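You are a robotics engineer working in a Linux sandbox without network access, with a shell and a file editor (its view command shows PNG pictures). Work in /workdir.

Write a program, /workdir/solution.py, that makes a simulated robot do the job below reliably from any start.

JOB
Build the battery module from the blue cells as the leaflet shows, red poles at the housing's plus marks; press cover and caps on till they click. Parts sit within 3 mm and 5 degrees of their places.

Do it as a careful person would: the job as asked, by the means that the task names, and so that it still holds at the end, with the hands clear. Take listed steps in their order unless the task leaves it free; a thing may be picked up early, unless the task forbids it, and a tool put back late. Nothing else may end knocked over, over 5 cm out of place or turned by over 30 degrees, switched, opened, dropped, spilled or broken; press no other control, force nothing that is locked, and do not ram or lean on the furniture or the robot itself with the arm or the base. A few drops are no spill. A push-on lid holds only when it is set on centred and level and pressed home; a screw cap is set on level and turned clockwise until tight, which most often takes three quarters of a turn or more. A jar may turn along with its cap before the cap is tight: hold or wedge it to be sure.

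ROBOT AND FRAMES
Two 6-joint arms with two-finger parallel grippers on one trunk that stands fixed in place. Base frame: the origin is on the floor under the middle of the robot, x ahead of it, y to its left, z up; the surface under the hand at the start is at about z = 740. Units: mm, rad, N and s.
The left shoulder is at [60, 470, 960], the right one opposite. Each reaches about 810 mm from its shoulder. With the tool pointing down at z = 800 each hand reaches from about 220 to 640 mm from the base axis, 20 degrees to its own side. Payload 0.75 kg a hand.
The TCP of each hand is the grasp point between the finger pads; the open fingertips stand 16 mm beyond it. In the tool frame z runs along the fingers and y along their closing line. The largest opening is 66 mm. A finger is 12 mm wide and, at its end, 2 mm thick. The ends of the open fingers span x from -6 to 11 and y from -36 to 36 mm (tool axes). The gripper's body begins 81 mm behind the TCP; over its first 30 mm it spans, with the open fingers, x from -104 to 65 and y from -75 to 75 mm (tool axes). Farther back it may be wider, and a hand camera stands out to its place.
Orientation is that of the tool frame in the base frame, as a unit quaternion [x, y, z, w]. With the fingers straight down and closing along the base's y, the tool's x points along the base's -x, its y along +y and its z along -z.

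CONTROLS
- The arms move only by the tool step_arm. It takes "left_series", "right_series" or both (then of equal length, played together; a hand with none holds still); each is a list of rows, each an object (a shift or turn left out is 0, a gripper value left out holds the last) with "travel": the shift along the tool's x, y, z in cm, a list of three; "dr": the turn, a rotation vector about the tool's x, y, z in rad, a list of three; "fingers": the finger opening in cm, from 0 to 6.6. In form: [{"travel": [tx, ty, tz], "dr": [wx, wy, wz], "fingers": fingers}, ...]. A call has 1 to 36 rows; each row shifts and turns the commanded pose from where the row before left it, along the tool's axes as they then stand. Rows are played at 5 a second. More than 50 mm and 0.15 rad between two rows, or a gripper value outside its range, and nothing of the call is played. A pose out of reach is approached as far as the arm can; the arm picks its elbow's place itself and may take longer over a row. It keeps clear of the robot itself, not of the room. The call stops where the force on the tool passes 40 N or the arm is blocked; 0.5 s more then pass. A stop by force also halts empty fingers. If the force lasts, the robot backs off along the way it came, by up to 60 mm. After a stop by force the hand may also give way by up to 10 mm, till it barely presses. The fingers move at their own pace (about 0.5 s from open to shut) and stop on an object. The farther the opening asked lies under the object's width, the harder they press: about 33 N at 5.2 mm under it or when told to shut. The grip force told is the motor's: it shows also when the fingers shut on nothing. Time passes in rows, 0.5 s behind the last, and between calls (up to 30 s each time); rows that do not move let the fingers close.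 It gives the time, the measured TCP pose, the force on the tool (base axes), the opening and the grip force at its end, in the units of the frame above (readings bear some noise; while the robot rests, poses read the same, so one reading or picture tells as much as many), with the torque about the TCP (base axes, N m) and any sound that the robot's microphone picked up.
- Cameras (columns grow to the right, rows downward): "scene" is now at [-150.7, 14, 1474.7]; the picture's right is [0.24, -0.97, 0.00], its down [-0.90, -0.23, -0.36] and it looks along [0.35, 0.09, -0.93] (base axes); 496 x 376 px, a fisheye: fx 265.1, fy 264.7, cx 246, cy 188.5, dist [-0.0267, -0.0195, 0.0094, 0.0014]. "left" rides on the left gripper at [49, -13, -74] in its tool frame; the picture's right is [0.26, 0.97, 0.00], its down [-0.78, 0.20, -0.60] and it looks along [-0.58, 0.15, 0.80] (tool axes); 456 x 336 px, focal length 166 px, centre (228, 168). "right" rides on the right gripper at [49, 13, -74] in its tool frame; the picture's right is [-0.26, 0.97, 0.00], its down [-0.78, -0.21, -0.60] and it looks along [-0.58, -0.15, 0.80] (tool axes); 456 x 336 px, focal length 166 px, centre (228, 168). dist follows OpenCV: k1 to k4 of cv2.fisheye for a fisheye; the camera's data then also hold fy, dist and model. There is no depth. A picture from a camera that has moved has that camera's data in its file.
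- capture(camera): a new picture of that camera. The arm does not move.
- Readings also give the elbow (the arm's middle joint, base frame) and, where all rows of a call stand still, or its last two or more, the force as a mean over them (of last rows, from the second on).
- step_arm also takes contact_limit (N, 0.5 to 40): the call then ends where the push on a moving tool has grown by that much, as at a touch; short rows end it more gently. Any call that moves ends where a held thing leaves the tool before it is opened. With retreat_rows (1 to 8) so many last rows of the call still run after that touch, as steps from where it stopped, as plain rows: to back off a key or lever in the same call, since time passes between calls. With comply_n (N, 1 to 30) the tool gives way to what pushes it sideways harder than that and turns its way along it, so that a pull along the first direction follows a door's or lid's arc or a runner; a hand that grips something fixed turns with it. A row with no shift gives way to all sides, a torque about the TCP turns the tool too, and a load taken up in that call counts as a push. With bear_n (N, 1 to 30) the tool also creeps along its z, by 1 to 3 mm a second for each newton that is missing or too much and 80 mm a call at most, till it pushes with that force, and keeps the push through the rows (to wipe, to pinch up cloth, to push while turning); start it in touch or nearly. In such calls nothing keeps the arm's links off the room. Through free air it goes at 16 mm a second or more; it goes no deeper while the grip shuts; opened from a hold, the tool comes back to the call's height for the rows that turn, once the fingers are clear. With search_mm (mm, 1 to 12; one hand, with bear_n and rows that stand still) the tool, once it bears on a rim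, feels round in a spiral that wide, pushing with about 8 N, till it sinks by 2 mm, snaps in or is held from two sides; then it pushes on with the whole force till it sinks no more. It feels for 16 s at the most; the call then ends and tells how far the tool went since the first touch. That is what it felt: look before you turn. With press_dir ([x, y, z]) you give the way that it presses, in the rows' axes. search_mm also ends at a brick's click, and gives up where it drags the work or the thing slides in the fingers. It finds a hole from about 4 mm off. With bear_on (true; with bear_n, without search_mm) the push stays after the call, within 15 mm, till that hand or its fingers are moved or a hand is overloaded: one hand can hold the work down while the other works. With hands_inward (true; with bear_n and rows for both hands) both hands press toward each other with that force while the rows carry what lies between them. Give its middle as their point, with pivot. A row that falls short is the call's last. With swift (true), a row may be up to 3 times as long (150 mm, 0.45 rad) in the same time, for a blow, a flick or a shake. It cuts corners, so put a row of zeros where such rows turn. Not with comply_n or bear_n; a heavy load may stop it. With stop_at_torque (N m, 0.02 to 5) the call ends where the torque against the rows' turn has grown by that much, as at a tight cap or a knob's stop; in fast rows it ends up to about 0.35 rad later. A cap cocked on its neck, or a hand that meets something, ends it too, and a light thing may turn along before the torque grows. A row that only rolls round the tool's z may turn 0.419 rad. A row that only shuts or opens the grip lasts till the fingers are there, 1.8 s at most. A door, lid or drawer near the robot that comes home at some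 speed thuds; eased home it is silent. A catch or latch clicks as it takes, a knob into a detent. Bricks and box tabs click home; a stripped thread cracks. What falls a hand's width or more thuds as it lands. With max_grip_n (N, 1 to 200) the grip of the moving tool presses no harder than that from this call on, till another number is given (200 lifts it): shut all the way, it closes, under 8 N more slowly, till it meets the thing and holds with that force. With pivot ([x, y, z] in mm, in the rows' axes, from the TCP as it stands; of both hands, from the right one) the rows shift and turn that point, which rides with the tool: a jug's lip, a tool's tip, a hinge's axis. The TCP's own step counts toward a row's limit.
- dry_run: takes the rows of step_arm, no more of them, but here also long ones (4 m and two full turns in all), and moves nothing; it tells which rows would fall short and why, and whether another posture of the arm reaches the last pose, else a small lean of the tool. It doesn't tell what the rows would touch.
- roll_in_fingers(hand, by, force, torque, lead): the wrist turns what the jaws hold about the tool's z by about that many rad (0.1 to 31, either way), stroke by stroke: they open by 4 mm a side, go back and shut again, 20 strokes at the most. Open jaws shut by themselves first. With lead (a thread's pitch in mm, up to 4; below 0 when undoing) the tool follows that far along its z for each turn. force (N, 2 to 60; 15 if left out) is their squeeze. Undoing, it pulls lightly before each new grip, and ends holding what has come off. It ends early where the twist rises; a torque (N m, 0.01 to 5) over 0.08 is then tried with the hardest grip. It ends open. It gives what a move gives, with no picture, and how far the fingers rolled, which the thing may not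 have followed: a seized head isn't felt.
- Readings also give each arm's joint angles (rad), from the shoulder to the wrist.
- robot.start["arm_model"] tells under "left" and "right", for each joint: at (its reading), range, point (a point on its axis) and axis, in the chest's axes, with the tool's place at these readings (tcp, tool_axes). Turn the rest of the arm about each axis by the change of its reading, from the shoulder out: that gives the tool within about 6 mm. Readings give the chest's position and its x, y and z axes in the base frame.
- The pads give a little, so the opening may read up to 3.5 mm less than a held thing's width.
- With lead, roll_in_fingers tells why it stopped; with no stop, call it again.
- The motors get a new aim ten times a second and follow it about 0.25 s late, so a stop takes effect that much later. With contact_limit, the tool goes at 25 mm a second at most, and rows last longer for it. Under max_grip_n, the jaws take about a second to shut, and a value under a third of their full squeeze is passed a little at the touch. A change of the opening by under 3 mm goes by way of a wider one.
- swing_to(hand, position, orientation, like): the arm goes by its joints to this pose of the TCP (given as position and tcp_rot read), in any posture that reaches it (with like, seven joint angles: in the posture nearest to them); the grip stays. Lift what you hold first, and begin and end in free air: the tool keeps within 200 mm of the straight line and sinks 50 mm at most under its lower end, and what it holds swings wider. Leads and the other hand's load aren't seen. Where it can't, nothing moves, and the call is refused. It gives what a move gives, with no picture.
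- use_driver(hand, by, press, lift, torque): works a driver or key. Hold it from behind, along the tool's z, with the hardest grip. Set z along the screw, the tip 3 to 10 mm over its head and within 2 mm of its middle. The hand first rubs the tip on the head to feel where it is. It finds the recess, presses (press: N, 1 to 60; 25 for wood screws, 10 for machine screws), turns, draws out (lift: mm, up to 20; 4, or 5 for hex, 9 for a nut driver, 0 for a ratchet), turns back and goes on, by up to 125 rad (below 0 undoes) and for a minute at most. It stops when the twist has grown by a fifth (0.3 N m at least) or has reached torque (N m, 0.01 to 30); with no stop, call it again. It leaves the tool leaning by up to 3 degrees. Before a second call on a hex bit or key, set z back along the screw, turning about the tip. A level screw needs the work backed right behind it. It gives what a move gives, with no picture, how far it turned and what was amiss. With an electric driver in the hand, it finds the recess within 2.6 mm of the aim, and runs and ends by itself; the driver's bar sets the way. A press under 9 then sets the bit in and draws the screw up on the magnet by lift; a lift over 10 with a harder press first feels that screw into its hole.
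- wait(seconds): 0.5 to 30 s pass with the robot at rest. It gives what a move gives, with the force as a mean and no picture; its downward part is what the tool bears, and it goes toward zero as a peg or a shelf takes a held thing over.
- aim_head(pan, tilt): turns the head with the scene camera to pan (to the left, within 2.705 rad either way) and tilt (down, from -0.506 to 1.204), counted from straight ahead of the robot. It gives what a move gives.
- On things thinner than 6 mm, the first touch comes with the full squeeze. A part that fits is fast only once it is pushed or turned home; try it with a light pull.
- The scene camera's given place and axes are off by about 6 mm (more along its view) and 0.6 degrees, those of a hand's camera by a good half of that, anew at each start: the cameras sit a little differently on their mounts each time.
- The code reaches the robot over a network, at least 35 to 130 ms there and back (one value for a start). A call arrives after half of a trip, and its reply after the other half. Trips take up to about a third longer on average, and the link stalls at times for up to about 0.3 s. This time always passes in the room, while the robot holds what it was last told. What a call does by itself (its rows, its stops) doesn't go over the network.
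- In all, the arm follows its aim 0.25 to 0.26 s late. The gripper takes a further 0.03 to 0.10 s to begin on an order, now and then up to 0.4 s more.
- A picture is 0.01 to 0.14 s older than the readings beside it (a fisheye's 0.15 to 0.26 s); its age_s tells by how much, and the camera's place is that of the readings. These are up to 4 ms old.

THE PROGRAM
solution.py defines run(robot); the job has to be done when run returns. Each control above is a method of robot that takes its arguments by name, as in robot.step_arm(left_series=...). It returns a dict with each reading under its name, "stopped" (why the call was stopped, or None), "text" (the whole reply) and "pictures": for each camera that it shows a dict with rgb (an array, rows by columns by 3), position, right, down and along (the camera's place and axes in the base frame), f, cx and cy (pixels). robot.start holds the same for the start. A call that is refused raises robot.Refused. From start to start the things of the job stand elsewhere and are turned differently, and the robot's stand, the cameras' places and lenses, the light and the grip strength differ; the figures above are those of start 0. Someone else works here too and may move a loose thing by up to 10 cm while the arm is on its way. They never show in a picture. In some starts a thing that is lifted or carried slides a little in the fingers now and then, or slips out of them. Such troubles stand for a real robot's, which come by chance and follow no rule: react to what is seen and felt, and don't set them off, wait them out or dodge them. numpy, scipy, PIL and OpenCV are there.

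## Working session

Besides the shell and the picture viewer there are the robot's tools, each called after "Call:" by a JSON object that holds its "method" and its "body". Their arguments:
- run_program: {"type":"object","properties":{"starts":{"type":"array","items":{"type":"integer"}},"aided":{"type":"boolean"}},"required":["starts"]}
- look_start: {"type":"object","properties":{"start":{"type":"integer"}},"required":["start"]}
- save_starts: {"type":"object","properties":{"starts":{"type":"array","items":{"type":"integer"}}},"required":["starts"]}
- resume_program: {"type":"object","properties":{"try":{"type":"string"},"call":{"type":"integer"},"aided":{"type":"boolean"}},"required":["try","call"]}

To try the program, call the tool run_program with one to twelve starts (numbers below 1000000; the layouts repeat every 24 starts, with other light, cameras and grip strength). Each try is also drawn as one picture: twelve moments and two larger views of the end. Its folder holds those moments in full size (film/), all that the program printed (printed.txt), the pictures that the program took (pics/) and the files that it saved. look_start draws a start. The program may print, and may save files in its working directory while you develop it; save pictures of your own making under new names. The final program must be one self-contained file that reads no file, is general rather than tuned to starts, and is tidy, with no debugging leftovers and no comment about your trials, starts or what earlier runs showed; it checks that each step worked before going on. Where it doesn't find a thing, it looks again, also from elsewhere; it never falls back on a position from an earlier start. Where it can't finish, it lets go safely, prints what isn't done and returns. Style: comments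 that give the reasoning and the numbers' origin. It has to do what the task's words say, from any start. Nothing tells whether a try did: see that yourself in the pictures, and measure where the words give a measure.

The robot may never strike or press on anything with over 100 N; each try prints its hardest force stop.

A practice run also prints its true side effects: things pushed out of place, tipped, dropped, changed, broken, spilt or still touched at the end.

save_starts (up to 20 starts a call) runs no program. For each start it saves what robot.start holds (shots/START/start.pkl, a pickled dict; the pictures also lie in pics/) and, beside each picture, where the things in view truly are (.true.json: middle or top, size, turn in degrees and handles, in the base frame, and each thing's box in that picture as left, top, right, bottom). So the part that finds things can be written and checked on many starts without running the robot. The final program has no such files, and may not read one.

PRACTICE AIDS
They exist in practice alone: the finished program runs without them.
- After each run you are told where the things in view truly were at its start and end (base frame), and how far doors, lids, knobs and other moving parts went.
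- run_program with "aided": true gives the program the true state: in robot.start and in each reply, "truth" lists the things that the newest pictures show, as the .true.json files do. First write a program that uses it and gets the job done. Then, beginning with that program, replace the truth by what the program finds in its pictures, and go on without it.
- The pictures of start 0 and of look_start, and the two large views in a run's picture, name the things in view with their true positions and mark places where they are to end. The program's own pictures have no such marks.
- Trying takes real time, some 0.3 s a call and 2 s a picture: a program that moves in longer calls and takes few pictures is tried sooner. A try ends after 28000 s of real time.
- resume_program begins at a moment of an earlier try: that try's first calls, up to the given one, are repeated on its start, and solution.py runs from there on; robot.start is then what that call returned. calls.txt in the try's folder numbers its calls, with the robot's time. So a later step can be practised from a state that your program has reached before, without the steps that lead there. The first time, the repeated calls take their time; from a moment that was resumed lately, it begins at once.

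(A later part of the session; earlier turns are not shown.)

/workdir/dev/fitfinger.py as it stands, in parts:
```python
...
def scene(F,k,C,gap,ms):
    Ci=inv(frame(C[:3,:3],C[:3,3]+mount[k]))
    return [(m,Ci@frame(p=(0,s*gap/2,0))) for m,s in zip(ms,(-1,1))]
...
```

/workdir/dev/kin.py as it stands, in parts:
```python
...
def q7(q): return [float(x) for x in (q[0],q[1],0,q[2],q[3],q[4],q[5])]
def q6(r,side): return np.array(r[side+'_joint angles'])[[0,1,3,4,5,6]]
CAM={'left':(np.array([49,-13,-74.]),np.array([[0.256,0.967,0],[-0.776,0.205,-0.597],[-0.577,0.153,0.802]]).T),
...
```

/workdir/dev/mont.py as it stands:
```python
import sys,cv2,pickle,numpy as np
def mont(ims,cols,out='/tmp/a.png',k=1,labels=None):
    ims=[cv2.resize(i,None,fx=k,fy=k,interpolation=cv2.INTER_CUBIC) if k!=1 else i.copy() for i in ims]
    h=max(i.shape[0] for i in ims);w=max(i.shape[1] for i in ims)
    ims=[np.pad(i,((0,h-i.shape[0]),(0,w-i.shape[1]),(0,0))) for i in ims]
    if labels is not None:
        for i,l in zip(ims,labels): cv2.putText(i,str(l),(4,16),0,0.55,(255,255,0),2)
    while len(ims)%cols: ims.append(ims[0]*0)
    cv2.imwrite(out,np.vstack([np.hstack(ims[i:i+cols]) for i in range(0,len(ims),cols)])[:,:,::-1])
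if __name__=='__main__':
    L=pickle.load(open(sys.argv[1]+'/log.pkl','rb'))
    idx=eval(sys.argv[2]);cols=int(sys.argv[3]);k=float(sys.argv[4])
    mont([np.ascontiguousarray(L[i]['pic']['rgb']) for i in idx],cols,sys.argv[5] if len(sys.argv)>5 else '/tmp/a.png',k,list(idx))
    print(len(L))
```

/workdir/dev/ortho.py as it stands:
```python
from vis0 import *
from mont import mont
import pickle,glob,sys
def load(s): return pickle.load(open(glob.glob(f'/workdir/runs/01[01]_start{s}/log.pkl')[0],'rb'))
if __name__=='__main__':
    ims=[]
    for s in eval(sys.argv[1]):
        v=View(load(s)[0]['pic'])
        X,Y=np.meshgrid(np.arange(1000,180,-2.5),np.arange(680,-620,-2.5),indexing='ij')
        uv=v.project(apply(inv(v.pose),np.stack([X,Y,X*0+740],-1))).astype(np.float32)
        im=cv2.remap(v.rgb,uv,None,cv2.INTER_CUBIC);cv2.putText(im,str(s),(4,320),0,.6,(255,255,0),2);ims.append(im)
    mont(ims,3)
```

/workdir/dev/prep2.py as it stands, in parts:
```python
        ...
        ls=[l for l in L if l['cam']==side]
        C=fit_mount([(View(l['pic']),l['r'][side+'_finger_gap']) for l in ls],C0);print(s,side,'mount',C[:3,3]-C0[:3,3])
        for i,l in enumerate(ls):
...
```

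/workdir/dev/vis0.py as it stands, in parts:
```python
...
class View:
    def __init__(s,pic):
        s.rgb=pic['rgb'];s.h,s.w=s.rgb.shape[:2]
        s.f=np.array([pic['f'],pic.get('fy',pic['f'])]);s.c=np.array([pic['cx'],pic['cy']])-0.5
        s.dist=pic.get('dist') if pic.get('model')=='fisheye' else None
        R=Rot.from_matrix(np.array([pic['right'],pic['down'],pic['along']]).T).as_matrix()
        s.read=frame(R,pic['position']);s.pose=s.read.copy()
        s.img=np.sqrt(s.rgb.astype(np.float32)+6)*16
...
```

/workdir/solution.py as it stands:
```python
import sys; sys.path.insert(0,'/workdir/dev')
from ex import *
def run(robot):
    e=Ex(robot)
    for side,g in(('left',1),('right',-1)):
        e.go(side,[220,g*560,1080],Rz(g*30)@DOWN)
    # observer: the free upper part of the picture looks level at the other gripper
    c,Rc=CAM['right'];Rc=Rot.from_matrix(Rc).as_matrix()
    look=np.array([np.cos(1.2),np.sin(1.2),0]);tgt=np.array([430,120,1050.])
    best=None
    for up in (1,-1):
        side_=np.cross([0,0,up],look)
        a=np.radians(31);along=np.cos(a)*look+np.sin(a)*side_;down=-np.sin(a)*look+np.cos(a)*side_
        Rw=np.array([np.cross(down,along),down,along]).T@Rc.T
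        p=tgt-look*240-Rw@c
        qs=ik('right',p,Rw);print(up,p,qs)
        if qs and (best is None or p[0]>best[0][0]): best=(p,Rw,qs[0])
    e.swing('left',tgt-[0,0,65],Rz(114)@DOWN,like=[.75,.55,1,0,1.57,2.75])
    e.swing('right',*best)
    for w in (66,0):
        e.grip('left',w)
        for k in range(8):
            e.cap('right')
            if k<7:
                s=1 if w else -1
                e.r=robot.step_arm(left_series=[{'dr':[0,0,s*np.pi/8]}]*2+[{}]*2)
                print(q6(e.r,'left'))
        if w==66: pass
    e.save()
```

View /tmp/a.png

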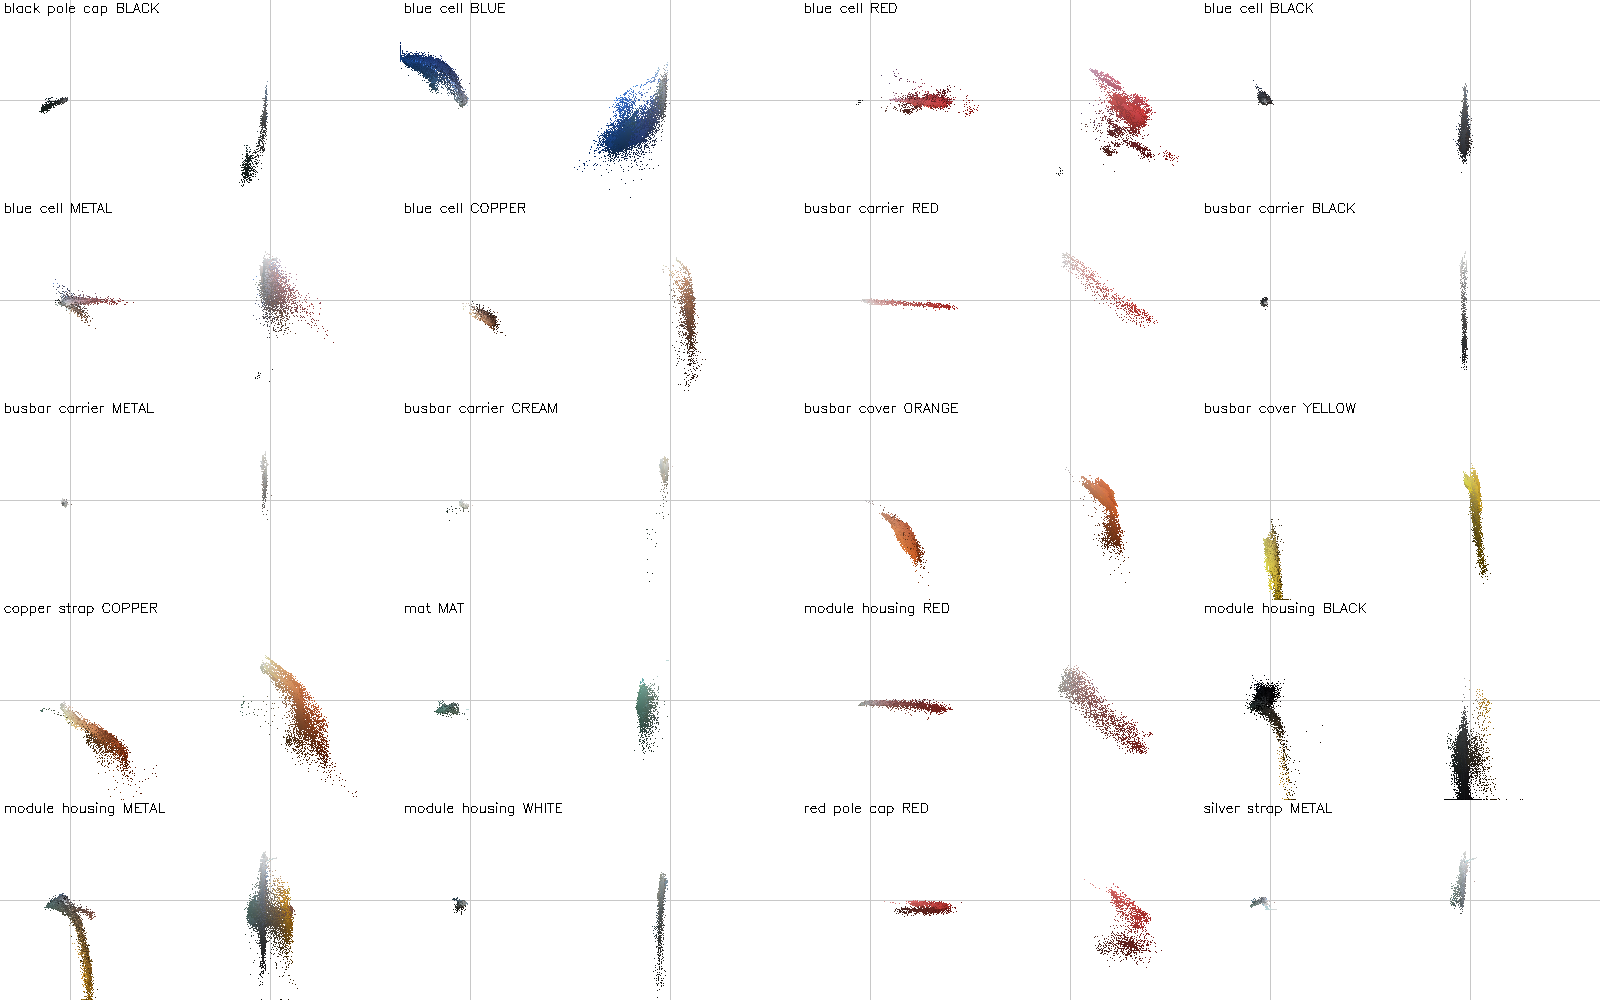

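View /tmp/b.png

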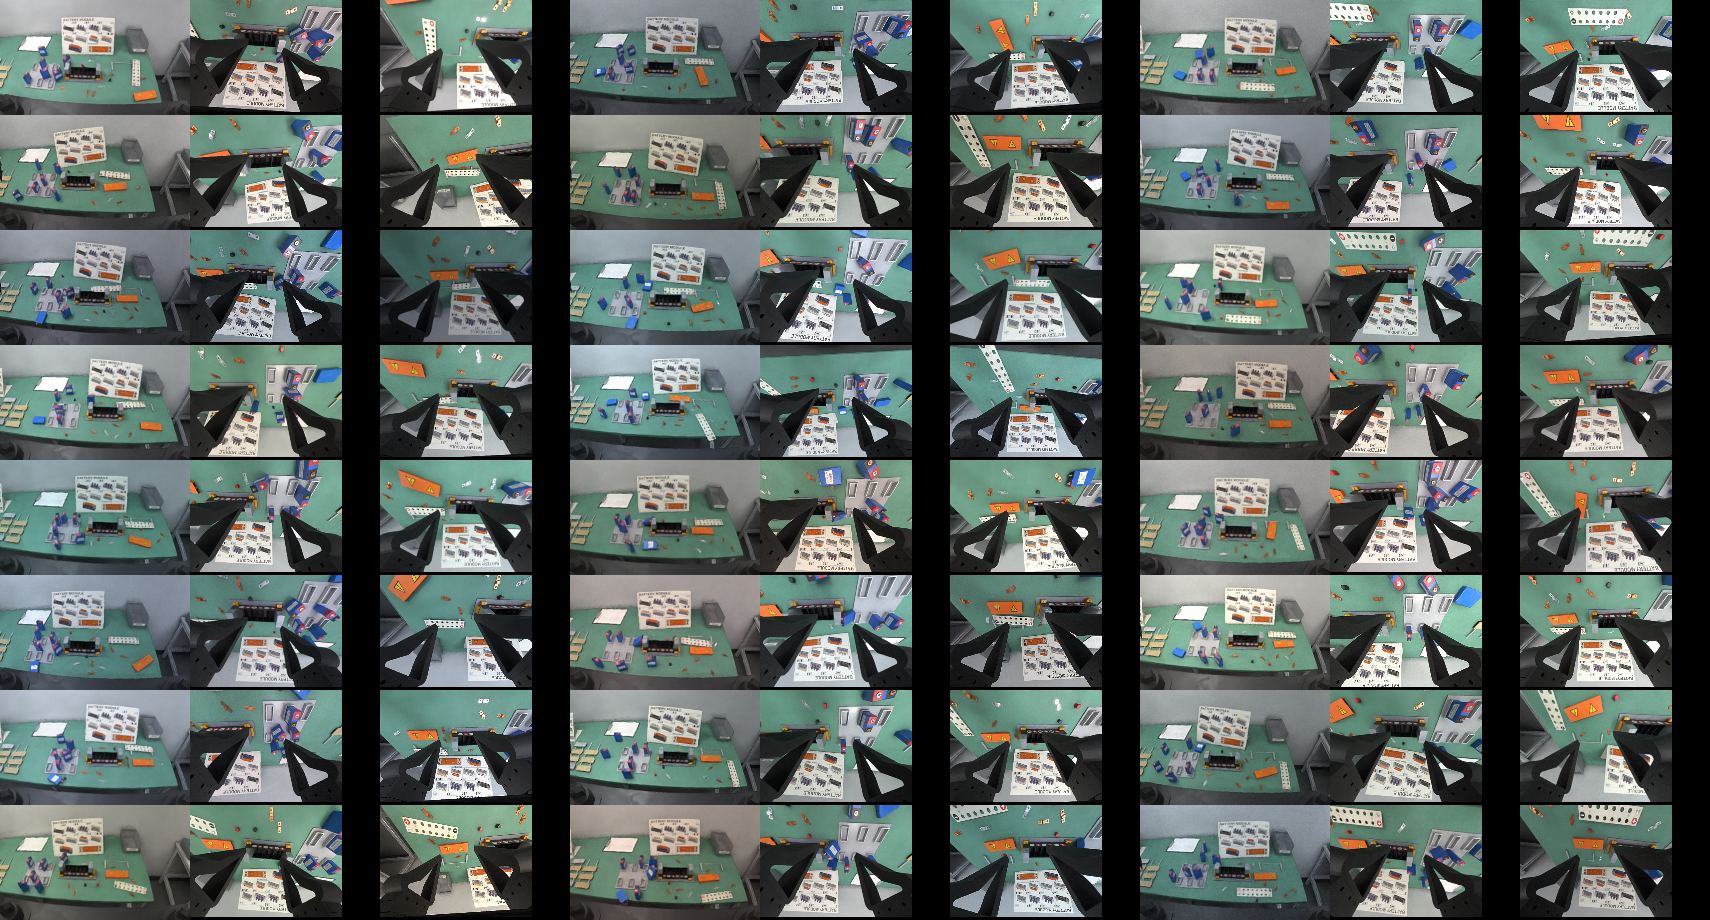

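```bash
mkdir -p /workdir/src; cd /workdir/src; cat > a_geometry.py <<'E'
"""Builds the battery module as its leaflet shows.

Every part is described by a few convex solids. The program finds those solids in the pictures and fits them, together
with the errors of the arms and cameras, in one Kalman filter. A planner picks a grasp that works both where a part lies
and where it belongs, with stops on the mat where no single grasp does. Units: mm, rad, N; poses are 4 x 4 matrices.
"""
from dataclasses import dataclass, field

import cv2
import numpy as np
from scipy.spatial import ConvexHull
from scipy.spatial.transform import Rotation

TABLE = 740.0
SIDES = ("left", "right")
X, Y, Z = np.eye(3)
DEG = np.pi / 180


class Setback(Exception):
    """A step did not work out; the part is looked for again and the step is repeated."""


# ---------------------------------------------------------------------------------------------------------------- poses

def frame(rot=np.eye(3), pos=(0, 0, 0)):
    rot, pos = np.asarray(rot), np.asarray(pos, float)
    pose = np.zeros(np.broadcast_shapes(rot.shape[:-2], pos.shape[:-1]) + (4, 4))
    pose[..., :3, :3], pose[..., :3, 3], pose[..., 3, 3] = rot, pos, 1
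    return pose


def shift(pos):
    return frame(pos=pos)


def turn(axis, angle):
    vectors = np.multiply.outer(angle, axis)
    return frame(Rotation.from_rotvec(vectors.reshape(-1, 3)).as_matrix().reshape(vectors.shape + (3,)))


def inv(pose):
    rot = pose[..., :3, :3].swapaxes(-1, -2)
    return frame(rot, -(rot @ pose[..., :3, 3:])[..., 0])


def apply(pose, points):
    return points @ pose[..., :3, :3].swapaxes(-1, -2) + pose[..., None, :3, 3]


def twist(step):
    """The pose for six numbers: a shift and a rotation vector."""
    step = np.array(step, float)
    return frame(Rotation.from_rotvec(step[..., 3:]).as_matrix(), step[..., :3])


def untwist(pose):
    return np.concatenate([pose[..., :3, 3], Rotation.from_matrix(pose[..., :3, :3]).as_rotvec()], -1)


def adjoint(pose):
    """Carries a small twist from the pose's own axes into those that the pose is given in."""
    rot = pose[:3, :3]
    return np.block([[rot, np.cross(pose[:3, 3], rot.T).T], [np.zeros((3, 3)), rot]])


def spread(mm, degrees):
    """Six standard deviations from one or three for the shift and one or three for the turn."""
    return np.r_[np.ones(3) * mm, np.ones(3) * degrees * DEG]


def unit(vectors):
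    return vectors / (np.linalg.norm(vectors, axis=-1, keepdims=True) + 1e-12)


def grid(*axes):
    return np.stack(np.meshgrid(*axes, indexing="ij"), -1).reshape(-1, len(axes)).astype(float)


def ramp(value, none, full):
    return np.clip((value - none) / (full - none), 0, 1)


def both(value):
    return -value, value


# ------------------------------------------------------------------------------------------------------- arm kinematics
# Lengths and joint ranges are those of robot.start["arm_model"]. The left arm's three roll joints count the other way
# round; the program flips them when it reads them, so that one set of formulas serves both arms.

SHOULDER = {"left": np.array([60.0, 470, 960]), "right": np.array([60.0, -470, 960])}
UPPER_ARM = np.array([59.5, 0, 300])
FOREARM = 300.0
HAND = 199.75
LINKS = (np.zeros(3), np.zeros(3), UPPER_ARM, FOREARM * Z, np.zeros(3), np.zeros(3))
AXES = (Z, Y, Y, Z, Y, Z)
DOWN = turn(Y, np.pi)


def read_joints(reply, side):
    sense = -1 if side == "left" else 1
    return np.delete(reply[side + "_joint angles"], 2) * np.array([sense, 1, 1, sense, 1, sense])


def chain(joints):
    """The frames of the six joints and of the tool, seen from the shoulder."""
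    frames = [np.eye(4)]
    for link, axis, angle in zip(LINKS, AXES, np.moveaxis(joints, -1, 0)):
        frames.append(frames[-1] @ shift(link) @ turn(axis, angle))
    return frames[1:] + [frames[-1] @ shift(HAND * Z)]


def jacobian(joints):
    """The tool's twist, in its own axes, for a turn of each joint."""
    *frames, tool = chain(joints)
    return np.array([adjoint(inv(tool) @ joint)[:, 3:] @ axis for joint, axis in zip(frames, AXES)]).T


def solve_joints(tool):
    """Joint angles for tool poses seen from the shoulder: elbow up, wrist bent downward.

    A pose out of reach gives a straight elbow, which strain() rules out.
    """
    wrist = tool[..., :3, 3] - HAND * tool[..., :3, 2]
    upper, kink = np.linalg.norm(UPPER_ARM), np.arctan2(UPPER_ARM[0], UPPER_ARM[2])
    bend = np.arccos(np.clip(((wrist ** 2).sum(-1) - upper ** 2 - FOREARM ** 2) / (2 * upper * FOREARM), -1, 1))
    swing = np.arctan2(wrist[..., 1], wrist[..., 0])
    lean = (np.arctan2(np.hypot(wrist[..., 0], wrist[..., 1]), wrist[..., 2])
            - np.arctan2(FOREARM * np.sin(bend), upper + FOREARM * np.cos(bend)))
    rest = turn(Y, -lean - bend) @ turn(Z, -swing) @ tool
    return np.stack([swing, lean - kink, bend + kink, np.arctan2(rest[..., 1, 2], rest[..., 0, 2]),
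                     np.arccos(np.clip(rest[..., 2, 2], -1, 1)), np.arctan2(rest[..., 2, 1], -rest[..., 2, 0])], -1)


def strain(joints):
    """0 for an easy posture, 1 at the border of the usable ones.

    The borders are the joints' ranges, and a nearly straight elbow or wrist, where the arm follows its rows badly.
    """
    low = np.array([-2.0, -1.7, 0.5, -2.95, 0.25, -2.95])
    high = np.array([2.0, 1.19, 2.9, 2.95, 2.13, 2.95])
    margin = np.array([0.2, 0.1, 0.45, 0.3, 0.35, 0.2])
    return np.maximum(1 - np.minimum(joints - low, high - joints) / margin, 0).max(-1)
E
cat > b_shapes.py <<'E'


# --------------------------------------------------------------------------------------------------------------- shapes

UNKNOWN, MAT, BLUE, RED, BLACK, GREY, WHITE, COPPER, YELLOW, FINGER, HOLE = range(11)


def disc(x, y, radius, heights, corners=12):
    """A prism that stands in for a cylinder; its corners lie as far outside the circle as its sides lie inside."""
    angles = np.arange(corners) * 2 * np.pi / corners
    radius = radius * 2 / (1 + np.cos(np.pi / corners))
    return np.array([(x + radius * np.cos(a), y + radius * np.sin(a), z) for z in heights for a in angles])


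class Shape:
    """Convex solids, each given by its corners and its paint. Solids painted HOLE are cut out of the first one."""

    def __init__(self, solids):
        self.solids = [corners for corners, _ in solids]
        self.paints = np.array([paint for _, paint in solids])
        edges, planes, triangles = [], [], []
        for corners in self.solids:
            hull = ConvexHull(corners)
            normals = hull.equations[:, :3]
            for face, (triangle, neighbours) in enumerate(zip(hull.simplices, hull.neighbors)):
                triangles.append((corners[triangle], normals[face]))
                edges += [corners[np.delete(triangle, k)] for k, other in enumerate(neighbours)
                          if other > face and normals[face] @ normals[other] < 0.9995]
            planes.append(hull.equations[np.unique(hull.equations.round(4), axis=0, return_index=True)[1]])
        self.edges = np.array(edges)
        self.planes = np.array([np.resize(p, (max(map(len, planes)), 4)) for p in planes], np.float32)
        self.centres = np.array([(c.min(0) + c.max(0)) / 2 for c in self.solids])
        self.radii = np.array([np.linalg.norm(c - m, axis=1).max() for c, m in zip(self.solids, self.centres)])
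        self.corners = np.vstack(self.solids)
        self.middle = (self.corners.min(0) + self.corners.max(0)) / 2
        self.radius = np.linalg.norm(self.corners - self.middle, axis=1).max()
        self.strew_spots(*map(np.array, zip(*triangles)))

    def strew_spots(self, triangles, normals, count=400):
        """Spots spread evenly over the outer surface, each with its normal and paint."""
        sides = triangles[:, 1:] - triangles[:, :1]
        areas = np.linalg.norm(np.cross(sides[:, 0], sides[:, 1]), axis=1) / 2
        index = np.arange(count)
        face = np.searchsorted(np.cumsum(areas), (index + 0.5) / count * areas.sum())
        weights = np.outer(index, (0.7549, 0.5698)) % 1        # a low-discrepancy sequence leaves no clumps
        weights = np.where(weights.sum(1, keepdims=True) > 1, 1 - weights, weights)
        spots, normals = triangles[face, 0] + np.einsum("nk,nkc->nc", weights, sides[face]), normals[face]
        depth, paint = np.array([[part[0] for part in self.cast(spot + 2 * self.radius * normal, -normal[None])[:2]]
                                 for spot, normal in zip(spots, normals)]).T
        outer = np.abs(depth - 2 * self.radius) < 0.05
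        self.spots, self.normals, self.spot_paints = spots[outer], normals[outer], paint[outer].astype(int)
        self.spot_area = areas.sum() / count

    def cast(self, eye, rays):
        """Distance, paint and normal where each unit ray from the eye meets the shape."""
        depth, paint, normal = np.full(len(rays), np.inf), np.zeros(len(rays), int), np.zeros((len(rays), 3))
        towards = self.centres - eye
        along = rays @ towards.T
        ray, solid = np.nonzero((along ** 2 > (towards ** 2).sum(1) - self.radii ** 2) & (along > -self.radii))
        planes, each = self.planes[solid], np.arange(len(ray))
        slope = (planes[..., :3] @ rays[ray, :, None].astype(np.float32))[..., 0]
        slope[np.abs(slope) < 1e-9] = 1e-9
        meet = -(self.planes @ np.append(eye, 1).astype(np.float32))[solid] / slope
        way_in, way_out = np.where(slope < 0, meet, -np.inf).argmax(1), np.where(slope > 0, meet, np.inf).argmin(1)
        enter, leave, facing = meet[each, way_in], meet[each, way_out], planes[each, way_in, :3]
        hit = (enter < leave) & (enter > 0)
        bore = hit & (self.paints[solid] == HOLE)
        if bore.any():
            through = np.full(len(rays), -1)
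            through[ray[bore]] = each[bore]
            hole = through[ray]
            cut = (solid == 0) & (hole >= 0) & (enter >= enter[hole]) & (enter < leave[hole])
            enter[cut], facing[cut] = leave[hole[cut]], -planes[hole[cut], way_out[hole[cut]], :3]
            hit &= (enter < leave) & ~bore
        order = each[hit][np.argsort(-enter[hit])]      # the nearest solid is written last
        depth[ray[order]], paint[ray[order]], normal[ray[order]] = enter[order], self.paints[solid[order]], facing[order]
        return depth, paint, normal


def cast(scene, rays):
    """Like Shape.cast, for a list of (shape, pose seen from the camera)."""
    depth, paint, normal = np.full(len(rays), np.inf), np.zeros(len(rays), int), np.zeros((len(rays), 3))
    for shape, pose in scene:
        middle = pose[:3, :3] @ shape.middle + pose[:3, 3]
        clear = middle @ middle - shape.radius ** 2
        near = np.flatnonzero(rays @ middle > (np.sqrt(clear) if clear > 0 else -np.inf))
        if len(near):
            distance, colour, facing = shape.cast(inv(pose)[:3, 3], rays[near] @ pose[:3, :3])
            front = distance < depth[near]
            near = near[front]
            depth[near], paint[near], normal[near] = distance[front], colour[front], facing[front] @ pose[:3, :3].T
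    return depth, paint, normal


# All sizes below were measured on close-up pictures. A part's origin is the middle of its underside; built in, its x
# runs along the row of cells from the plus end to the minus end, and its -y faces the marks on the housing's front.

PITCH = 30.0
SLOTS = (np.arange(6) - 2.5) * PITCH
POLE = 16.0             # the two rows of studs lie this far from the middle line
END_STUD = 105.0
FLOOR = 4.0             # of the housing
CELL_HEIGHT = 90.0


def cell_solids():
    solids = [(grid(both(12.45), both(28), (0, 89.7)), BLUE),
              (grid(both(8.4), (-28.1, -27), (67.5, 85.6)), RED),
              (grid((12, 12.55), both(22.2), (34, 64.7)), GREY)]
    for sign, pad, collar in ((-1, RED, GREY), (1, BLACK, COPPER)):
        solids += [(grid(both(12.1), (sign * 4.2, sign * 27.9), (89.5, 90.2)), pad),
                   (disc(0, sign * POLE, 5.6, (90, 94.7)), collar), (disc(0, sign * POLE, 2.4, (94, 101), 8), GREY)]
    return solids


def housing_solids():
    solids = [(grid(both(90), both(32), (0, FLOOR)), BLACK), (grid(both(140), both(54.5), (-6, 0)), GREY)]
    for sign in both(1):
        solids += [(grid(both(118.5), (sign * 30, sign * 32.2), (0, 49)), BLACK),
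                   (grid((sign * 90, sign * 118.5), both(29.9), (0, 94)), GREY),
                   (grid((sign * 118, sign * 132), both(24.6), (0, 16.5)), YELLOW)]
        solids += [(grid((sign * 94, sign * 118), (y * 33, y * 46.3), (0, 17)), YELLOW) for y in both(1)]
    solids += [(grid((x - 0.55, x + 0.55), both(31), (0, 48.8)), BLACK) for x in SLOTS[1:] - PITCH / 2]
    solids += [(disc(x, 30, 12.3, (-32.3, -31))[:, [0, 2, 1]], GREY if slot % 2 else RED)
               for slot, x in enumerate(SLOTS)]
    return solids


def carrier_solids():
    solids = [(grid(both(118.8), both(29.2), (0, 3.8)), WHITE)]
    solids += [(disc(x, y, 6.7, (-0.01, 3.81)), HOLE) for x in SLOTS for y in both(POLE)]
    for sign, mark in ((-1, RED), (1, BLACK)):
        solids += [(disc(sign * END_STUD, 14, 10.6, (3.5, 3.9)), mark),
                   (disc(sign * END_STUD, -POLE, 6.8, (3.5, 4.6)), GREY),
                   (disc(sign * END_STUD, -POLE, 2.4, (4, 18), 8), GREY),
                   (disc(sign * 75, 0, 2.2, (3.5, 9), 8), WHITE)]
    return solids


def strap_solids(paint):
    return [(grid(both(22.4), both(6.4), (0, 2)), paint), (grid(both(4.3), both(6.4), (1.9, 10.2)), paint),
            *[(disc(x, 0, 3.3, (-0.01, 2.01)), HOLE) for x in both(PITCH / 2)]]


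def cover_solids():
    solids = [(grid(both(83.1), both(29.1), (13.5, 16)), COPPER)]
    for sign in both(1):
        warning = [(sign * x, sign * y, z) for x, y in ((22.7, -18), (57.3, -18), (40, 13.2)) for z in (15, 16.1)]
        solids += [(grid(both(83.1), (sign * 26.6, sign * 29.1), (0, 13.6)), COPPER), (np.array(warning), YELLOW)]
    return solids


def cap_solids(paint):
    return [(disc(0, 0, 7.75, (0, 19.6), 16), paint)]


def tray_solids():
    solids = [(grid(both(114.4), both(114.4), (0, 6)), GREY)]
    for x, y, sign in grid((-85, 0, 85), both(70), both(1)):
        solids += [(grid((x + sign * 14, x + sign * 17), (y - 33, y + 33), (5, 25.7)), GREY),
                   (grid((x - 17, x + 17), (y + sign * 30, y + sign * 33), (5, 25.7)), GREY)]
    return solids


def rack_solids():
    return [(grid(both(90), (36.5, 40.4), (0, 3.5)), GREY),
            *[(grid((x - 4.8, x + 4.8), both(40), (0, 11.5)), GREY) for x in both(90)]]


def leaflet_solids():
    return [(np.array([(x, y, z) for x in both(210) for y, z in ((-94, 0), (12, 263), (96, 0))], float), WHITE)]


def finger_solids(sign):
    """One finger as its camera sees it, in the tool's axes with the jaws shut; the second solid is a generous mask."""
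    blade = [(8.5, 0.1, 16.3), (8.5, 0.6, 16.3), (-1.5, 0.1, 16.3), (-1.5, 0.6, 16.3), (-27.5, 7.2, -56),
             (20, 7.2, -56), (17.7, 22.5, -31), (-19, 22.5, -31), (20, 22.5, -56), (-27, 22.5, -56)]
    root = [(x, y, z) for x in (-27, 22) for y, z in ((10, -28), (30, -31), (50, -44), (70, -62), (5, -66))]
    return [(np.array(corners, float) * (1, sign, 1), FINGER) for corners in (blade, root)]


FINGERS = [Shape(finger_solids(sign)) for sign in both(1)]


@dataclass(eq=False)
class Kind:
    name: str
    shape: Shape
    paint: int                                      # what it mostly looks like
    rests: list = field(default_factory=lambda: [np.eye(4)])       # the ways it can lie, the usual ones first
    usual: int = 1                                  # how many of these are usual
    count: int = 1

    def resting(self, rest, place, yaw):
        """Poses of the part lying that way with its middle over the given places."""
        low = apply(rest, self.shape.corners)[:, 2].min()
        middle = rest[:3, :3] @ self.shape.middle
        return shift(place) @ turn(Z, yaw) @ shift((-middle[0], -middle[1], -low)) @ rest


def tipped(axis, *degrees):
    return [turn(axis, angle * DEG) for angle in degrees]


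HOUSING = Kind("housing", Shape(housing_solids()), BLACK)
TRAY = Kind("tray", Shape(tray_solids()), GREY)
RACK = Kind("rack", Shape(rack_solids()), GREY)
LEAFLET = Kind("leaflet", Shape(leaflet_solids()), WHITE)
CELL = Kind("cell", Shape(cell_solids()), BLUE, tipped(Y, 0, 90, -90, 45, -45) + tipped(X, 90, -90), 3, 6)
CARRIER = Kind("carrier", Shape(carrier_solids()), WHITE)
COVER = Kind("cover", Shape(cover_solids()), COPPER, tipped(X, 0, 180))
STRAP_RESTS = tipped(X, 0, 90) + tipped(Y, 156)     # on its back a strap rests on the hump and one end
COPPER_STRAP = Kind("copper strap", Shape(strap_solids(COPPER)), COPPER, STRAP_RESTS, 1, 5)
SILVER_STRAP = Kind("silver strap", Shape(strap_solids(GREY)), GREY, STRAP_RESTS, 1, 2)
RED_CAP = Kind("red cap", Shape(cap_solids(RED)), RED, tipped(X, 0, 90))
BLACK_CAP = Kind("black cap", Shape(cap_solids(BLACK)), BLACK, tipped(X, 0, 90))
FIXTURES = (HOUSING, TRAY, RACK, LEAFLET)
PARTS = (CELL, CARRIER, COVER, COPPER_STRAP, RED_CAP, SILVER_STRAP, BLACK_CAP)
SMALL = (COPPER_STRAP, SILVER_STRAP, RED_CAP, BLACK_CAP)
E
cat > c_pictures.py <<'E'


# ------------------------------------------------------------------------------------------------------------- pictures

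def settle_on(colours, start, width):
    """Mean shift: the middle of the cluster of colours nearest to start; start itself where there is none."""
    middle = np.array(start)
    for _ in range(8):
        weights = np.exp(-0.5 * ((colours - middle) ** 2).sum(1) / width ** 2)
        middle = (weights @ colours + 20 * np.array(start)) / (weights.sum() + 20)
    return middle


class Palette:
    """Tells for one camera how well each pixel fits each paint, from 0 to 255.

    Colours are log(r/g) and log(b/g), which shading leaves alone, counted from the camera's own grey. Brightness is
    counted from the mat's. The hues and limits were read off pictures of the parts.
    """

    def __init__(self):
        self.grey = self.mat = None
        self.level = np.log(130)

    def fits(self, rgb):
        logs = np.log(cv2.GaussianBlur(rgb.astype(np.float32), (0, 0), 0.6) + 10)
        colour, level = logs[..., ::2] - logs[..., 1:2], logs.mean(2)
        usable = (level[::3, ::3] > 4.2) & (rgb[::3, ::3].max(2) < 235)
        colours, levels = colour[::3, ::3][usable], level[::3, ::3][usable]
        if self.mat is None:
            self.mat = settle_on(colours[colours[:, 0] < -0.15], (-0.36, -0.12), 0.1)
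            self.grey = settle_on(colours[colours[:, 0] > self.mat[0] + 0.17], self.mat + (0.33, 0.12), 0.08)
        self.mat = settle_on(colours, self.mat, 0.04)
        on_mat = np.linalg.norm(colours - self.mat, axis=1) < 0.08
        if on_mat.sum() > 200:
            self.level = np.median(levels[on_mat])
        a, b = np.moveaxis(colour - self.grey.astype(np.float32), -1, 0)
        level, vivid, hue = level - self.level, np.hypot(a, b), np.degrees(np.arctan2(b, a))
        mat_a, mat_b = (self.mat - self.grey).tolist()
        green = (a * mat_a + b * mat_b) / (mat_a ** 2 + mat_b ** 2)       # 0 for grey, 1 for the mat

        def near(middle, width):
            return ramp(np.abs((hue - middle + 180) % 360 - 180), width + 8, width - 8)

        fits = np.zeros((HOLE,) + level.shape, np.float32)
        fits[MAT] = near(np.degrees(np.arctan2(mat_b, mat_a)), 28) * ramp(green, 0.45, 0.75) * ramp(level, -0.95, -0.6)
        fits[BLUE] = near(128, 36) * ramp(vivid, 0.18, 0.38)
        fits[RED] = near(5, 25) * ramp(vivid, 0.1, 0.3)
        fits[COPPER] = near(-45, 28) * ramp(vivid, 0.05, 0.2)
        fits[YELLOW] = near(-82, 22) * ramp(vivid, 0.15, 0.4)
        plain = np.maximum(ramp(vivid, 0.32, 0.18), near(-160, 50)) * (1 - fits[MAT])
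        fits[BLACK] = fits[FINGER] = plain * ramp(level, 0.0, -0.4)
        fits[GREY] = np.maximum(plain * ramp(level, -0.9, -0.45), 0.3 * fits[MAT])     # metal mirrors the mat
        fits[WHITE] = plain * ramp(level, -0.15, 0.2)
        fits[COPPER] = np.maximum(fits[COPPER], 0.6 * plain * ramp(level, 0.35, 0.55))   # glints are white
        fits[UNKNOWN] = 0.8
        return (fits * 255).astype(np.uint8)


class Picture:
    def __init__(self, camera, data, palette, reply):
        self.camera, self.rgb = camera, data["rgb"]
        self.size = np.array(self.rgb.shape[1::-1])
        self.focal = np.array([data["f"], data.get("fy", data["f"])], np.float32)
        self.centre = np.array([data["cx"], data["cy"]], np.float32) - 0.5
        self.bend = np.r_[data["dist"][::-1], 1].astype(np.float32) if data.get("model") == "fisheye" else None
        axes = np.array([data["right"], data["down"], data["along"]]).T
        self.pose = self.told = frame(Rotation.from_matrix(axes).as_matrix(), data["position"])
        self.fits = palette.fits(self.rgb)
        if camera in SIDES:
            self.joints, self.gap = read_joints(reply, camera), reply[camera + "_finger_gap"]

    def project(self, points):
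        """Pixels for points in the camera's axes."""
        if self.bend is None:
            return points[..., :2] / np.maximum(points[..., 2:], 1) * self.focal + self.centre
        aside = np.hypot(points[..., :1], points[..., 1:2]) + 1e-6
        angle = np.arctan2(aside, points[..., 2:])
        return points[..., :2] / aside * angle * np.polyval(self.bend, angle ** 2) * self.focal + self.centre

    def rays(self, pixels):
        flat = (pixels - self.centre) / self.focal
        if self.bend is None:
            return unit(np.c_[flat, np.ones(len(flat))])
        angle = radius = np.linalg.norm(flat, axis=1, keepdims=True) + 1e-9
        for _ in range(6):
            angle = radius / np.polyval(self.bend, angle ** 2)
        return np.c_[flat / radius * np.sin(angle), np.cos(angle)]

    def inside(self, pixels, border=0):
        return ((pixels >= border) & (pixels <= self.size - 1 - border)).all(-1)

    def fit(self, paints, pixels):
        column, row = np.moveaxis(np.clip(pixels + 0.5, 0, self.size - 1).astype(int), -1, 0)
        return self.fits[paints, row, column] / 255

    def outline(self, scene, index):
        """Points on the visible edges of one shape of the scene, about 3 px apart, with the paints on both sides."""
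        shape, pose = scene[index]
        ends = apply(pose, shape.edges.reshape(-1, 3)).reshape(-1, 2, 3)
        ends = ends[(ends[..., 2] > 10).all(1)]
        lengths = np.linalg.norm(np.diff(self.project(ends), axis=1)[:, 0], axis=1)
        total = np.round(np.cumsum(np.minimum(lengths / 3, 60))).astype(int)
        counts = np.diff(total, prepend=0)
        edge = np.repeat(np.arange(len(ends)), counts)
        share = (np.arange(len(edge)) - (total - counts)[edge] + 0.5) / counts[edge]
        run = ends[edge, 1] - ends[edge, 0]
        points = ends[edge, 0] + share[:, None] * run
        seen = self.inside(self.project(points), 4)
        seen[seen] = cast(scene, unit(points[seen]))[0] > np.linalg.norm(points[seen], axis=1) - 0.3
        points, run = points[seen], run[seen]
        pixels = self.project(points)
        across = unit(self.project(points + 1e-3 * run) - pixels)[:, ::-1] * (-1, 1)
        # An edge can be measured only where no other one runs within 1.8 px of it.
        probes = pixels + np.multiply.outer((-1.8, -0.3, 0.3, 1.8), across)
        _, paint, normal = cast(scene, self.rays(probes.reshape(-1, 2)))
        paint, normal = paint.reshape(4, -1), normal.reshape(4, -1, 3)
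        flat = (normal[1:] * normal[:-1]).sum(2)
        crease = (flat[0] > 0.9) & (flat[1] < 0.7) & (flat[2] > 0.9)
        keep = (paint[0] == paint[1]) & (paint[2] == paint[3]) & ((paint[1] != paint[2]) | crease)
        if shape not in FINGERS:
            keep &= (paint != FINGER).all(0)
        return apply(inv(pose), points[keep]), across[keep], paint[1:3, keep]

    def find_edges(self, pixels, across, paints, reach):
        """How far across each expected edge the picture's own edge lies, and how much that can be trusted."""
        steps = np.arange(-reach - 2, reach + 2.1, 0.5)
        line = pixels[:, None] + steps[:, None] * across[:, None]
        beside = (across[:, None, ::-1] * (1, -1))
        colours = sum(cv2.remap(self.rgb, (line + k * beside).astype(np.float32), None, cv2.INTER_LINEAR,
                                borderMode=cv2.BORDER_REPLICATE).astype(np.float32) for k in (-1, 0, 1))
        colours = 16 * np.sqrt(colours / 3 + 6)         # the root evens out the grain between dark and bright
        slope = np.linalg.norm(colours[:, 3:] - colours[:, :-3], axis=2)
        before, here, after = slope[:, :-2], slope[:, 1:-1], slope[:, 2:]
        places = steps[1:-4] + 0.75
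        sides = [0.15 + self.fit(paint[:, None], pixels[:, None] + (places + out)[:, None] * across[:, None])
                 for paint, out in zip(paints, both(2))]
        match = np.minimum(sides[0] * sides[1], 1) * ((here >= after) & (here > before))
        best = np.arange(len(pixels)), (np.sqrt(here) * match * np.exp(-0.5 * (places / reach) ** 2)).argmax(1)
        peak = 0.25 * (before - after)[best] / np.minimum((before - 2 * here + after)[best], -1e-6)
        return places[best[1]] + np.clip(peak, -0.5, 0.5), ramp(here[best], 6, 31) * match[best]

    def edge_equations(self, pose, outline, reach):
        """Normal equations for the twist that brings an outline onto the picture's edges, and the share that matches."""
        points, across, paints = outline
        seen = apply(pose, points)
        pixels = self.project(seen)
        offset, trust = self.find_edges(pixels, across, paints, reach)
        pull = np.stack([((self.project(seen + 0.1 * axis) - pixels) * across).sum(1) / 0.1
                         for axis in pose[:3, :3].T], 1)
        rows = np.c_[pull, np.cross(points, pull)]
        weights = trust / (1 + (3 * offset / reach) ** 2)
        return rows.T @ (rows * weights[:, None]), rows.T @ (weights * offset), np.mean((trust > 0.2) * (abs(offset) < 1))


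class Backdrop:
    """A picture with the known things drawn into it, against which guesses at one more thing are scored.

    A guess gains where it covers pixels of its own paint that nothing known accounts for, and loses where it covers
    pixels of another paint. Pixels hidden behind a known thing count for nothing.
    """

    def __init__(self, picture, scene, around=None):
        self.picture, self.view = picture, inv(picture.pose)
        low, high = np.zeros(2, int), picture.size
        if around is not None:
            middle, radius = around
            pixels = picture.project(apply(self.view, middle + radius * grid(both(1), both(1), both(1))))
            low = np.clip(pixels.min(0), 0, picture.size - 4).astype(int)
            high = np.clip(pixels.max(0), low + 4, picture.size).astype(int)
        self.stride = 1 if np.prod(high - low) < 15000 else 2
        self.low, self.size = low, (high - low) // self.stride * self.stride
        self.rays = picture.rays(grid(*[np.arange(a, a + n, self.stride) + (self.stride - 1) / 2
                                        for a, n in zip(self.low[::-1], self.size[::-1])])[:, ::-1])
        self.fits = picture.fits[:, low[1]:low[1] + self.size[1], low[0]:low[0] + self.size[0]].reshape(HOLE, -1)
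        self.coarse_depth, self.coarse_paint = np.full(len(self.rays), np.inf), np.zeros(len(self.rays), np.uint8)
        self.draw(scene)

    def draw(self, scene):
        def image(values):
            return values.reshape(self.size[::-1] // self.stride).repeat(self.stride, 0).repeat(self.stride, 1)

        def widened(mask):      # known things may be drawn 2 px off
            return cv2.dilate(image(mask).astype(np.uint8), np.ones((5, 5))).ravel()

        depth, paint, _ = cast(scene, self.rays)
        front = depth < self.coarse_depth
        self.coarse_depth[front], self.coarse_paint[front] = depth[front], paint[front]
        self.depth = np.where(widened(self.coarse_paint == FINGER), 0, image(self.coarse_depth).ravel())
        self.known = np.max([self.fits[p] * widened(self.coarse_paint == p) for p in np.unique(self.coarse_paint)], 0)

    def gain(self, points, paints):
        """For points in the camera's axes: what their paints gain there (-1 to 1), and pixels per mm2, 0 if hidden."""
        distance = np.sqrt(np.einsum("...k,...k", points, points))
        pixels = self.picture.project(points) + (0.5 - self.low).astype(np.float32)
        column, row = pixels[..., 0], pixels[..., 1]
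        inside = (column >= 0) & (column < self.size[0]) & (row >= 0) & (row < self.size[1]) & (points[..., 2] > 15)
        index = np.where(inside, np.floor(row) * np.float32(self.size[0]) + column, 0).astype(int)
        index = np.minimum(index, len(self.known) - 1)
        fit = self.fits[paints, index].astype(np.float32)
        gain = (fit - np.maximum(self.known[index], 255 - fit)) / 255
        depth = np.maximum(points[..., 2], 15) if self.picture.bend is None else distance
        return gain, (inside & (distance < self.depth[index] + 4)) * self.picture.focal[0] ** 2 * distance / depth ** 3

    def score(self, shape, poses):
        """The gain and the visible area, both in pixels, for each pose of the shape."""
        poses = (self.view @ poses).astype(np.float32)
        points = apply(poses, shape.spots.astype(np.float32))
        eyes = inv(poses)[:, :3, 3]
        facing = (eyes @ shape.normals.T - (shape.spots * shape.normals).sum(1)).astype(np.float32)
        guess, spot = np.nonzero(facing > 0)
        points = points[guess, spot]
        gain, density = self.gain(points, shape.spot_paints[spot])
        area = density * facing[guess, spot] / np.sqrt(np.einsum("nk,nk->n", points, points)) * shape.spot_area
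        return np.array([np.bincount(guess, gain * area, len(poses)), np.bincount(guess, area, len(poses))])


def climb(shape, backdrops, poses, steps, rng, rounds=10):
    """Random hill climbing from several poses at once, with shrinking steps and ever fewer survivors.

    Steps are taken in the base's axes about the shape's middle. Returns the best pose, its gain and its area.
    """
    def score(guesses):
        return sum(backdrop.score(shape, guesses.reshape(-1, 4, 4)) for backdrop in backdrops)

    brood = 24
    for survivors, scale in zip(np.geomspace(12, 1.5, rounds).astype(int), np.geomspace(1, 0.12, rounds)):
        poses = poses[np.argsort(-score(poses)[0])[:survivors]]
        middles = shift(apply(poses, shape.middle[None])[:, 0])
        tries = rng.normal(size=(len(poses), brood, 6)) * steps * scale
        tries[:, 0] = 0
        guesses = middles[:, None] @ twist(tries.reshape(-1, 6)).reshape(-1, brood, 4, 4) @ (inv(middles) @ poses)[:, None]
        best = np.argsort(-score(guesses)[0].reshape(-1, brood), axis=1)[:, :4, None]
        poses = middles @ twist(np.array([0.45, 0.25, 0.18, 0.12]) @ np.take_along_axis(tries, best, 1)) @ inv(middles) @ poses
    gains, areas = score(poses)
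    return poses[gains.argmax()], gains.max(), areas[gains.argmax()]
E
cd ..; cat > build.sh <<'E'
#!/bin/bash
# build.sh [tail]: concatenates src/*.py (and a dev-only tail) into solution.py
cd /workdir; cat src/*.py > dev/sol.py; cat src/*.py $1 > solution.py
E
chmod +x build.sh; cat src/*.py > dev/sol.py; cd dev; export OMP_NUM_THREADS=1; cat > tcol.py <<'E'
import time,sys;t=time.time()
from sol import *
print('import',time.time()-t,[len(k.shape.spots) for k in PARTS+FIXTURES])
from ortho import load
from mont import mont
COL=np.array([[0,0,0],[60,140,90],[30,70,255],[255,0,0],[60,0,60],[150,150,170],[255,255,255],[255,130,30],[255,240,0],[0,0,0]])
def show(p):
    f=p.fits.astype(float)/255;f[0]=.45;f[FINGER]=0;f[WHITE]*=1.01;f[BLACK]*=1.02
    return COL[f.argmax(0)].astype(np.uint8)
if __name__=='__main__':
  ims=[]
  for s in range(48,72):
    L=load(s);P={c:Palette() for c in('scene','left','right')}
    ps=[Picture(l['cam'],l['pic'],P[l['cam']],l['r']) for l in (L[0],L[1],L[3],L[10],L[12])]
    print(s,*[(P[c].grey.round(2).tolist(),(P[c].mat-P[c].grey).round(2).tolist()) for c in P])
    if s in eval(sys.argv[1]):
        for p in ps[0],ps[1],ps[4]: ims+=[p.rgb[:336,20:476] if p.camera=='scene' else p.rgb,show(p)[:336,20:476] if p.camera=='scene' else show(p)]
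  mont(ims,4)
E
python3 tcol.py "(54,48)"
```

```text
import 0.7180609703063965 [287, 285, 299, 288, 399, 288, 399, 182, 288, 320, 399]
48 ([0.0, 0.02], [-0.32, -0.13]) ([0.04, -0.01], [-0.32, -0.11]) ([0.01, -0.01], [-0.3, -0.11])
49 ([-0.03, 0.05], [-0.33, -0.13]) ([-0.03, 0.03], [-0.33, -0.11]) ([-0.02, 0.02], [-0.32, -0.1])
50 ([-0.01, 0.01], [-0.32, -0.13]) ([-0.05, 0.01], [-0.32, -0.11]) ([-0.04, 0.01], [-0.3, -0.11])
51 ([0.01, -0.01], [-0.32, -0.14]) ([-0.0, 0.0], [-0.3, -0.12]) ([-0.0, -0.05], [-0.31, -0.12])
52 ([-0.0, -0.05], [-0.32, -0.13]) ([-0.02, -0.03], [-0.33, -0.12]) ([0.01, -0.05], [-0.32, -0.11])
53 ([-0.04, 0.05], [-0.32, -0.13]) ([0.01, 0.02], [-0.32, -0.12]) ([-0.01, 0.02], [-0.3, -0.11])
54 ([-0.03, 0.06], [-0.33, -0.12]) ([-0.05, 0.06], [-0.33, -0.11]) ([-0.03, 0.05], [-0.33, -0.1])
55 ([-0.08, 0.05], [-0.33, -0.13]) ([-0.04, 0.04], [-0.32, -0.11]) ([-0.05, 0.02], [-0.32, -0.1])
56 ([-0.02, -0.02], [-0.32, -0.13]) ([-0.05, -0.0], [-0.33, -0.1]) ([-0.02, -0.02], [-0.32, -0.11])
57 ([-0.03, 0.02], [-0.32, -0.13]) ([0.01, -0.05], [-0.31, -0.11]) ([-0.03, 0.0], [-0.3, -0.1])
58 ([-0.08, 0.06], [-0.33, -0.12]) ([-0.05, 0.03], [-0.33, -0.1]) ([-0.06, 0.05], [-0.31, -0.1])
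59 ([0.04, -0.03], [-0.32, -0.13]) ([0.02, -0.03], [-0.32, -0.12]) ([0.02, -0.02], [-0.31, -0.11])
60 ([-0.11, 0.05], [-0.33, -0.13]) ([-0.02, 0.0], [-0.32, -0.11]) ([-0.05, 0.01], [-0.31, -0.11])
61 ([-0.0, -0.02], [-0.33, -0.14]) ([0.05, -0.05], [-0.32, -0.12]) ([-0.02, -0.02], [-0.31, -0.13])
62 ([0.01, -0.0], [-0.32, -0.13]) ([0.02, 0.01], [-0.31, -0.12]) ([0.0, -0.02], [-0.3, -0.1])
63 ([-0.07, 0.09], [-0.33, -0.13]) ([-0.02, 0.05], [-0.32, -0.11]) ([-0.05, 0.06], [-0.32, -0.11])
64 ([0.05, -0.01], [-0.32, -0.13]) ([-0.04, 0.04], [-0.33, -0.13]) ([-0.01, 0.01], [-0.32, -0.11])
65 ([0.01, -0.03], [-0.31, -0.13]) ([-0.02, -0.02], [-0.3, -0.12]) ([-0.01, -0.02], [-0.29, -0.11])
66 ([-0.05, 0.07], [-0.32, -0.12]) ([0.0, 0.04], [-0.31, -0.1]) ([-0.03, 0.05], [-0.3, -0.11])
67 ([-0.03, 0.0], [-0.32, -0.13]) ([-0.03, -0.01], [-0.32, -0.11]) ([-0.01, -0.0], [-0.31, -0.11])
68 ([-0.03, 0.01], [-0.32, -0.13]) ([-0.02, -0.02], [-0.32, -0.12]) ([-0.03, -0.01], [-0.31, -0.12])
69 ([0.01, -0.06], [-0.32, -0.14]) ([-0.01, -0.05], [-0.31, -0.12]) ([0.03, -0.06], [-0.31, -0.13])
70 ([0.07, -0.05], [-0.33, -0.13]) ([-0.0, 0.0], [-0.32, -0.11]) ([-0.06, 0.04], [-0.32, -0.1])
71 ([-0.07, 0.06], [-0.32, -0.13]) ([0.01, -0.04], [-0.33, -0.1]) ([0.0, -0.02], [-0.33, -0.1])
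```

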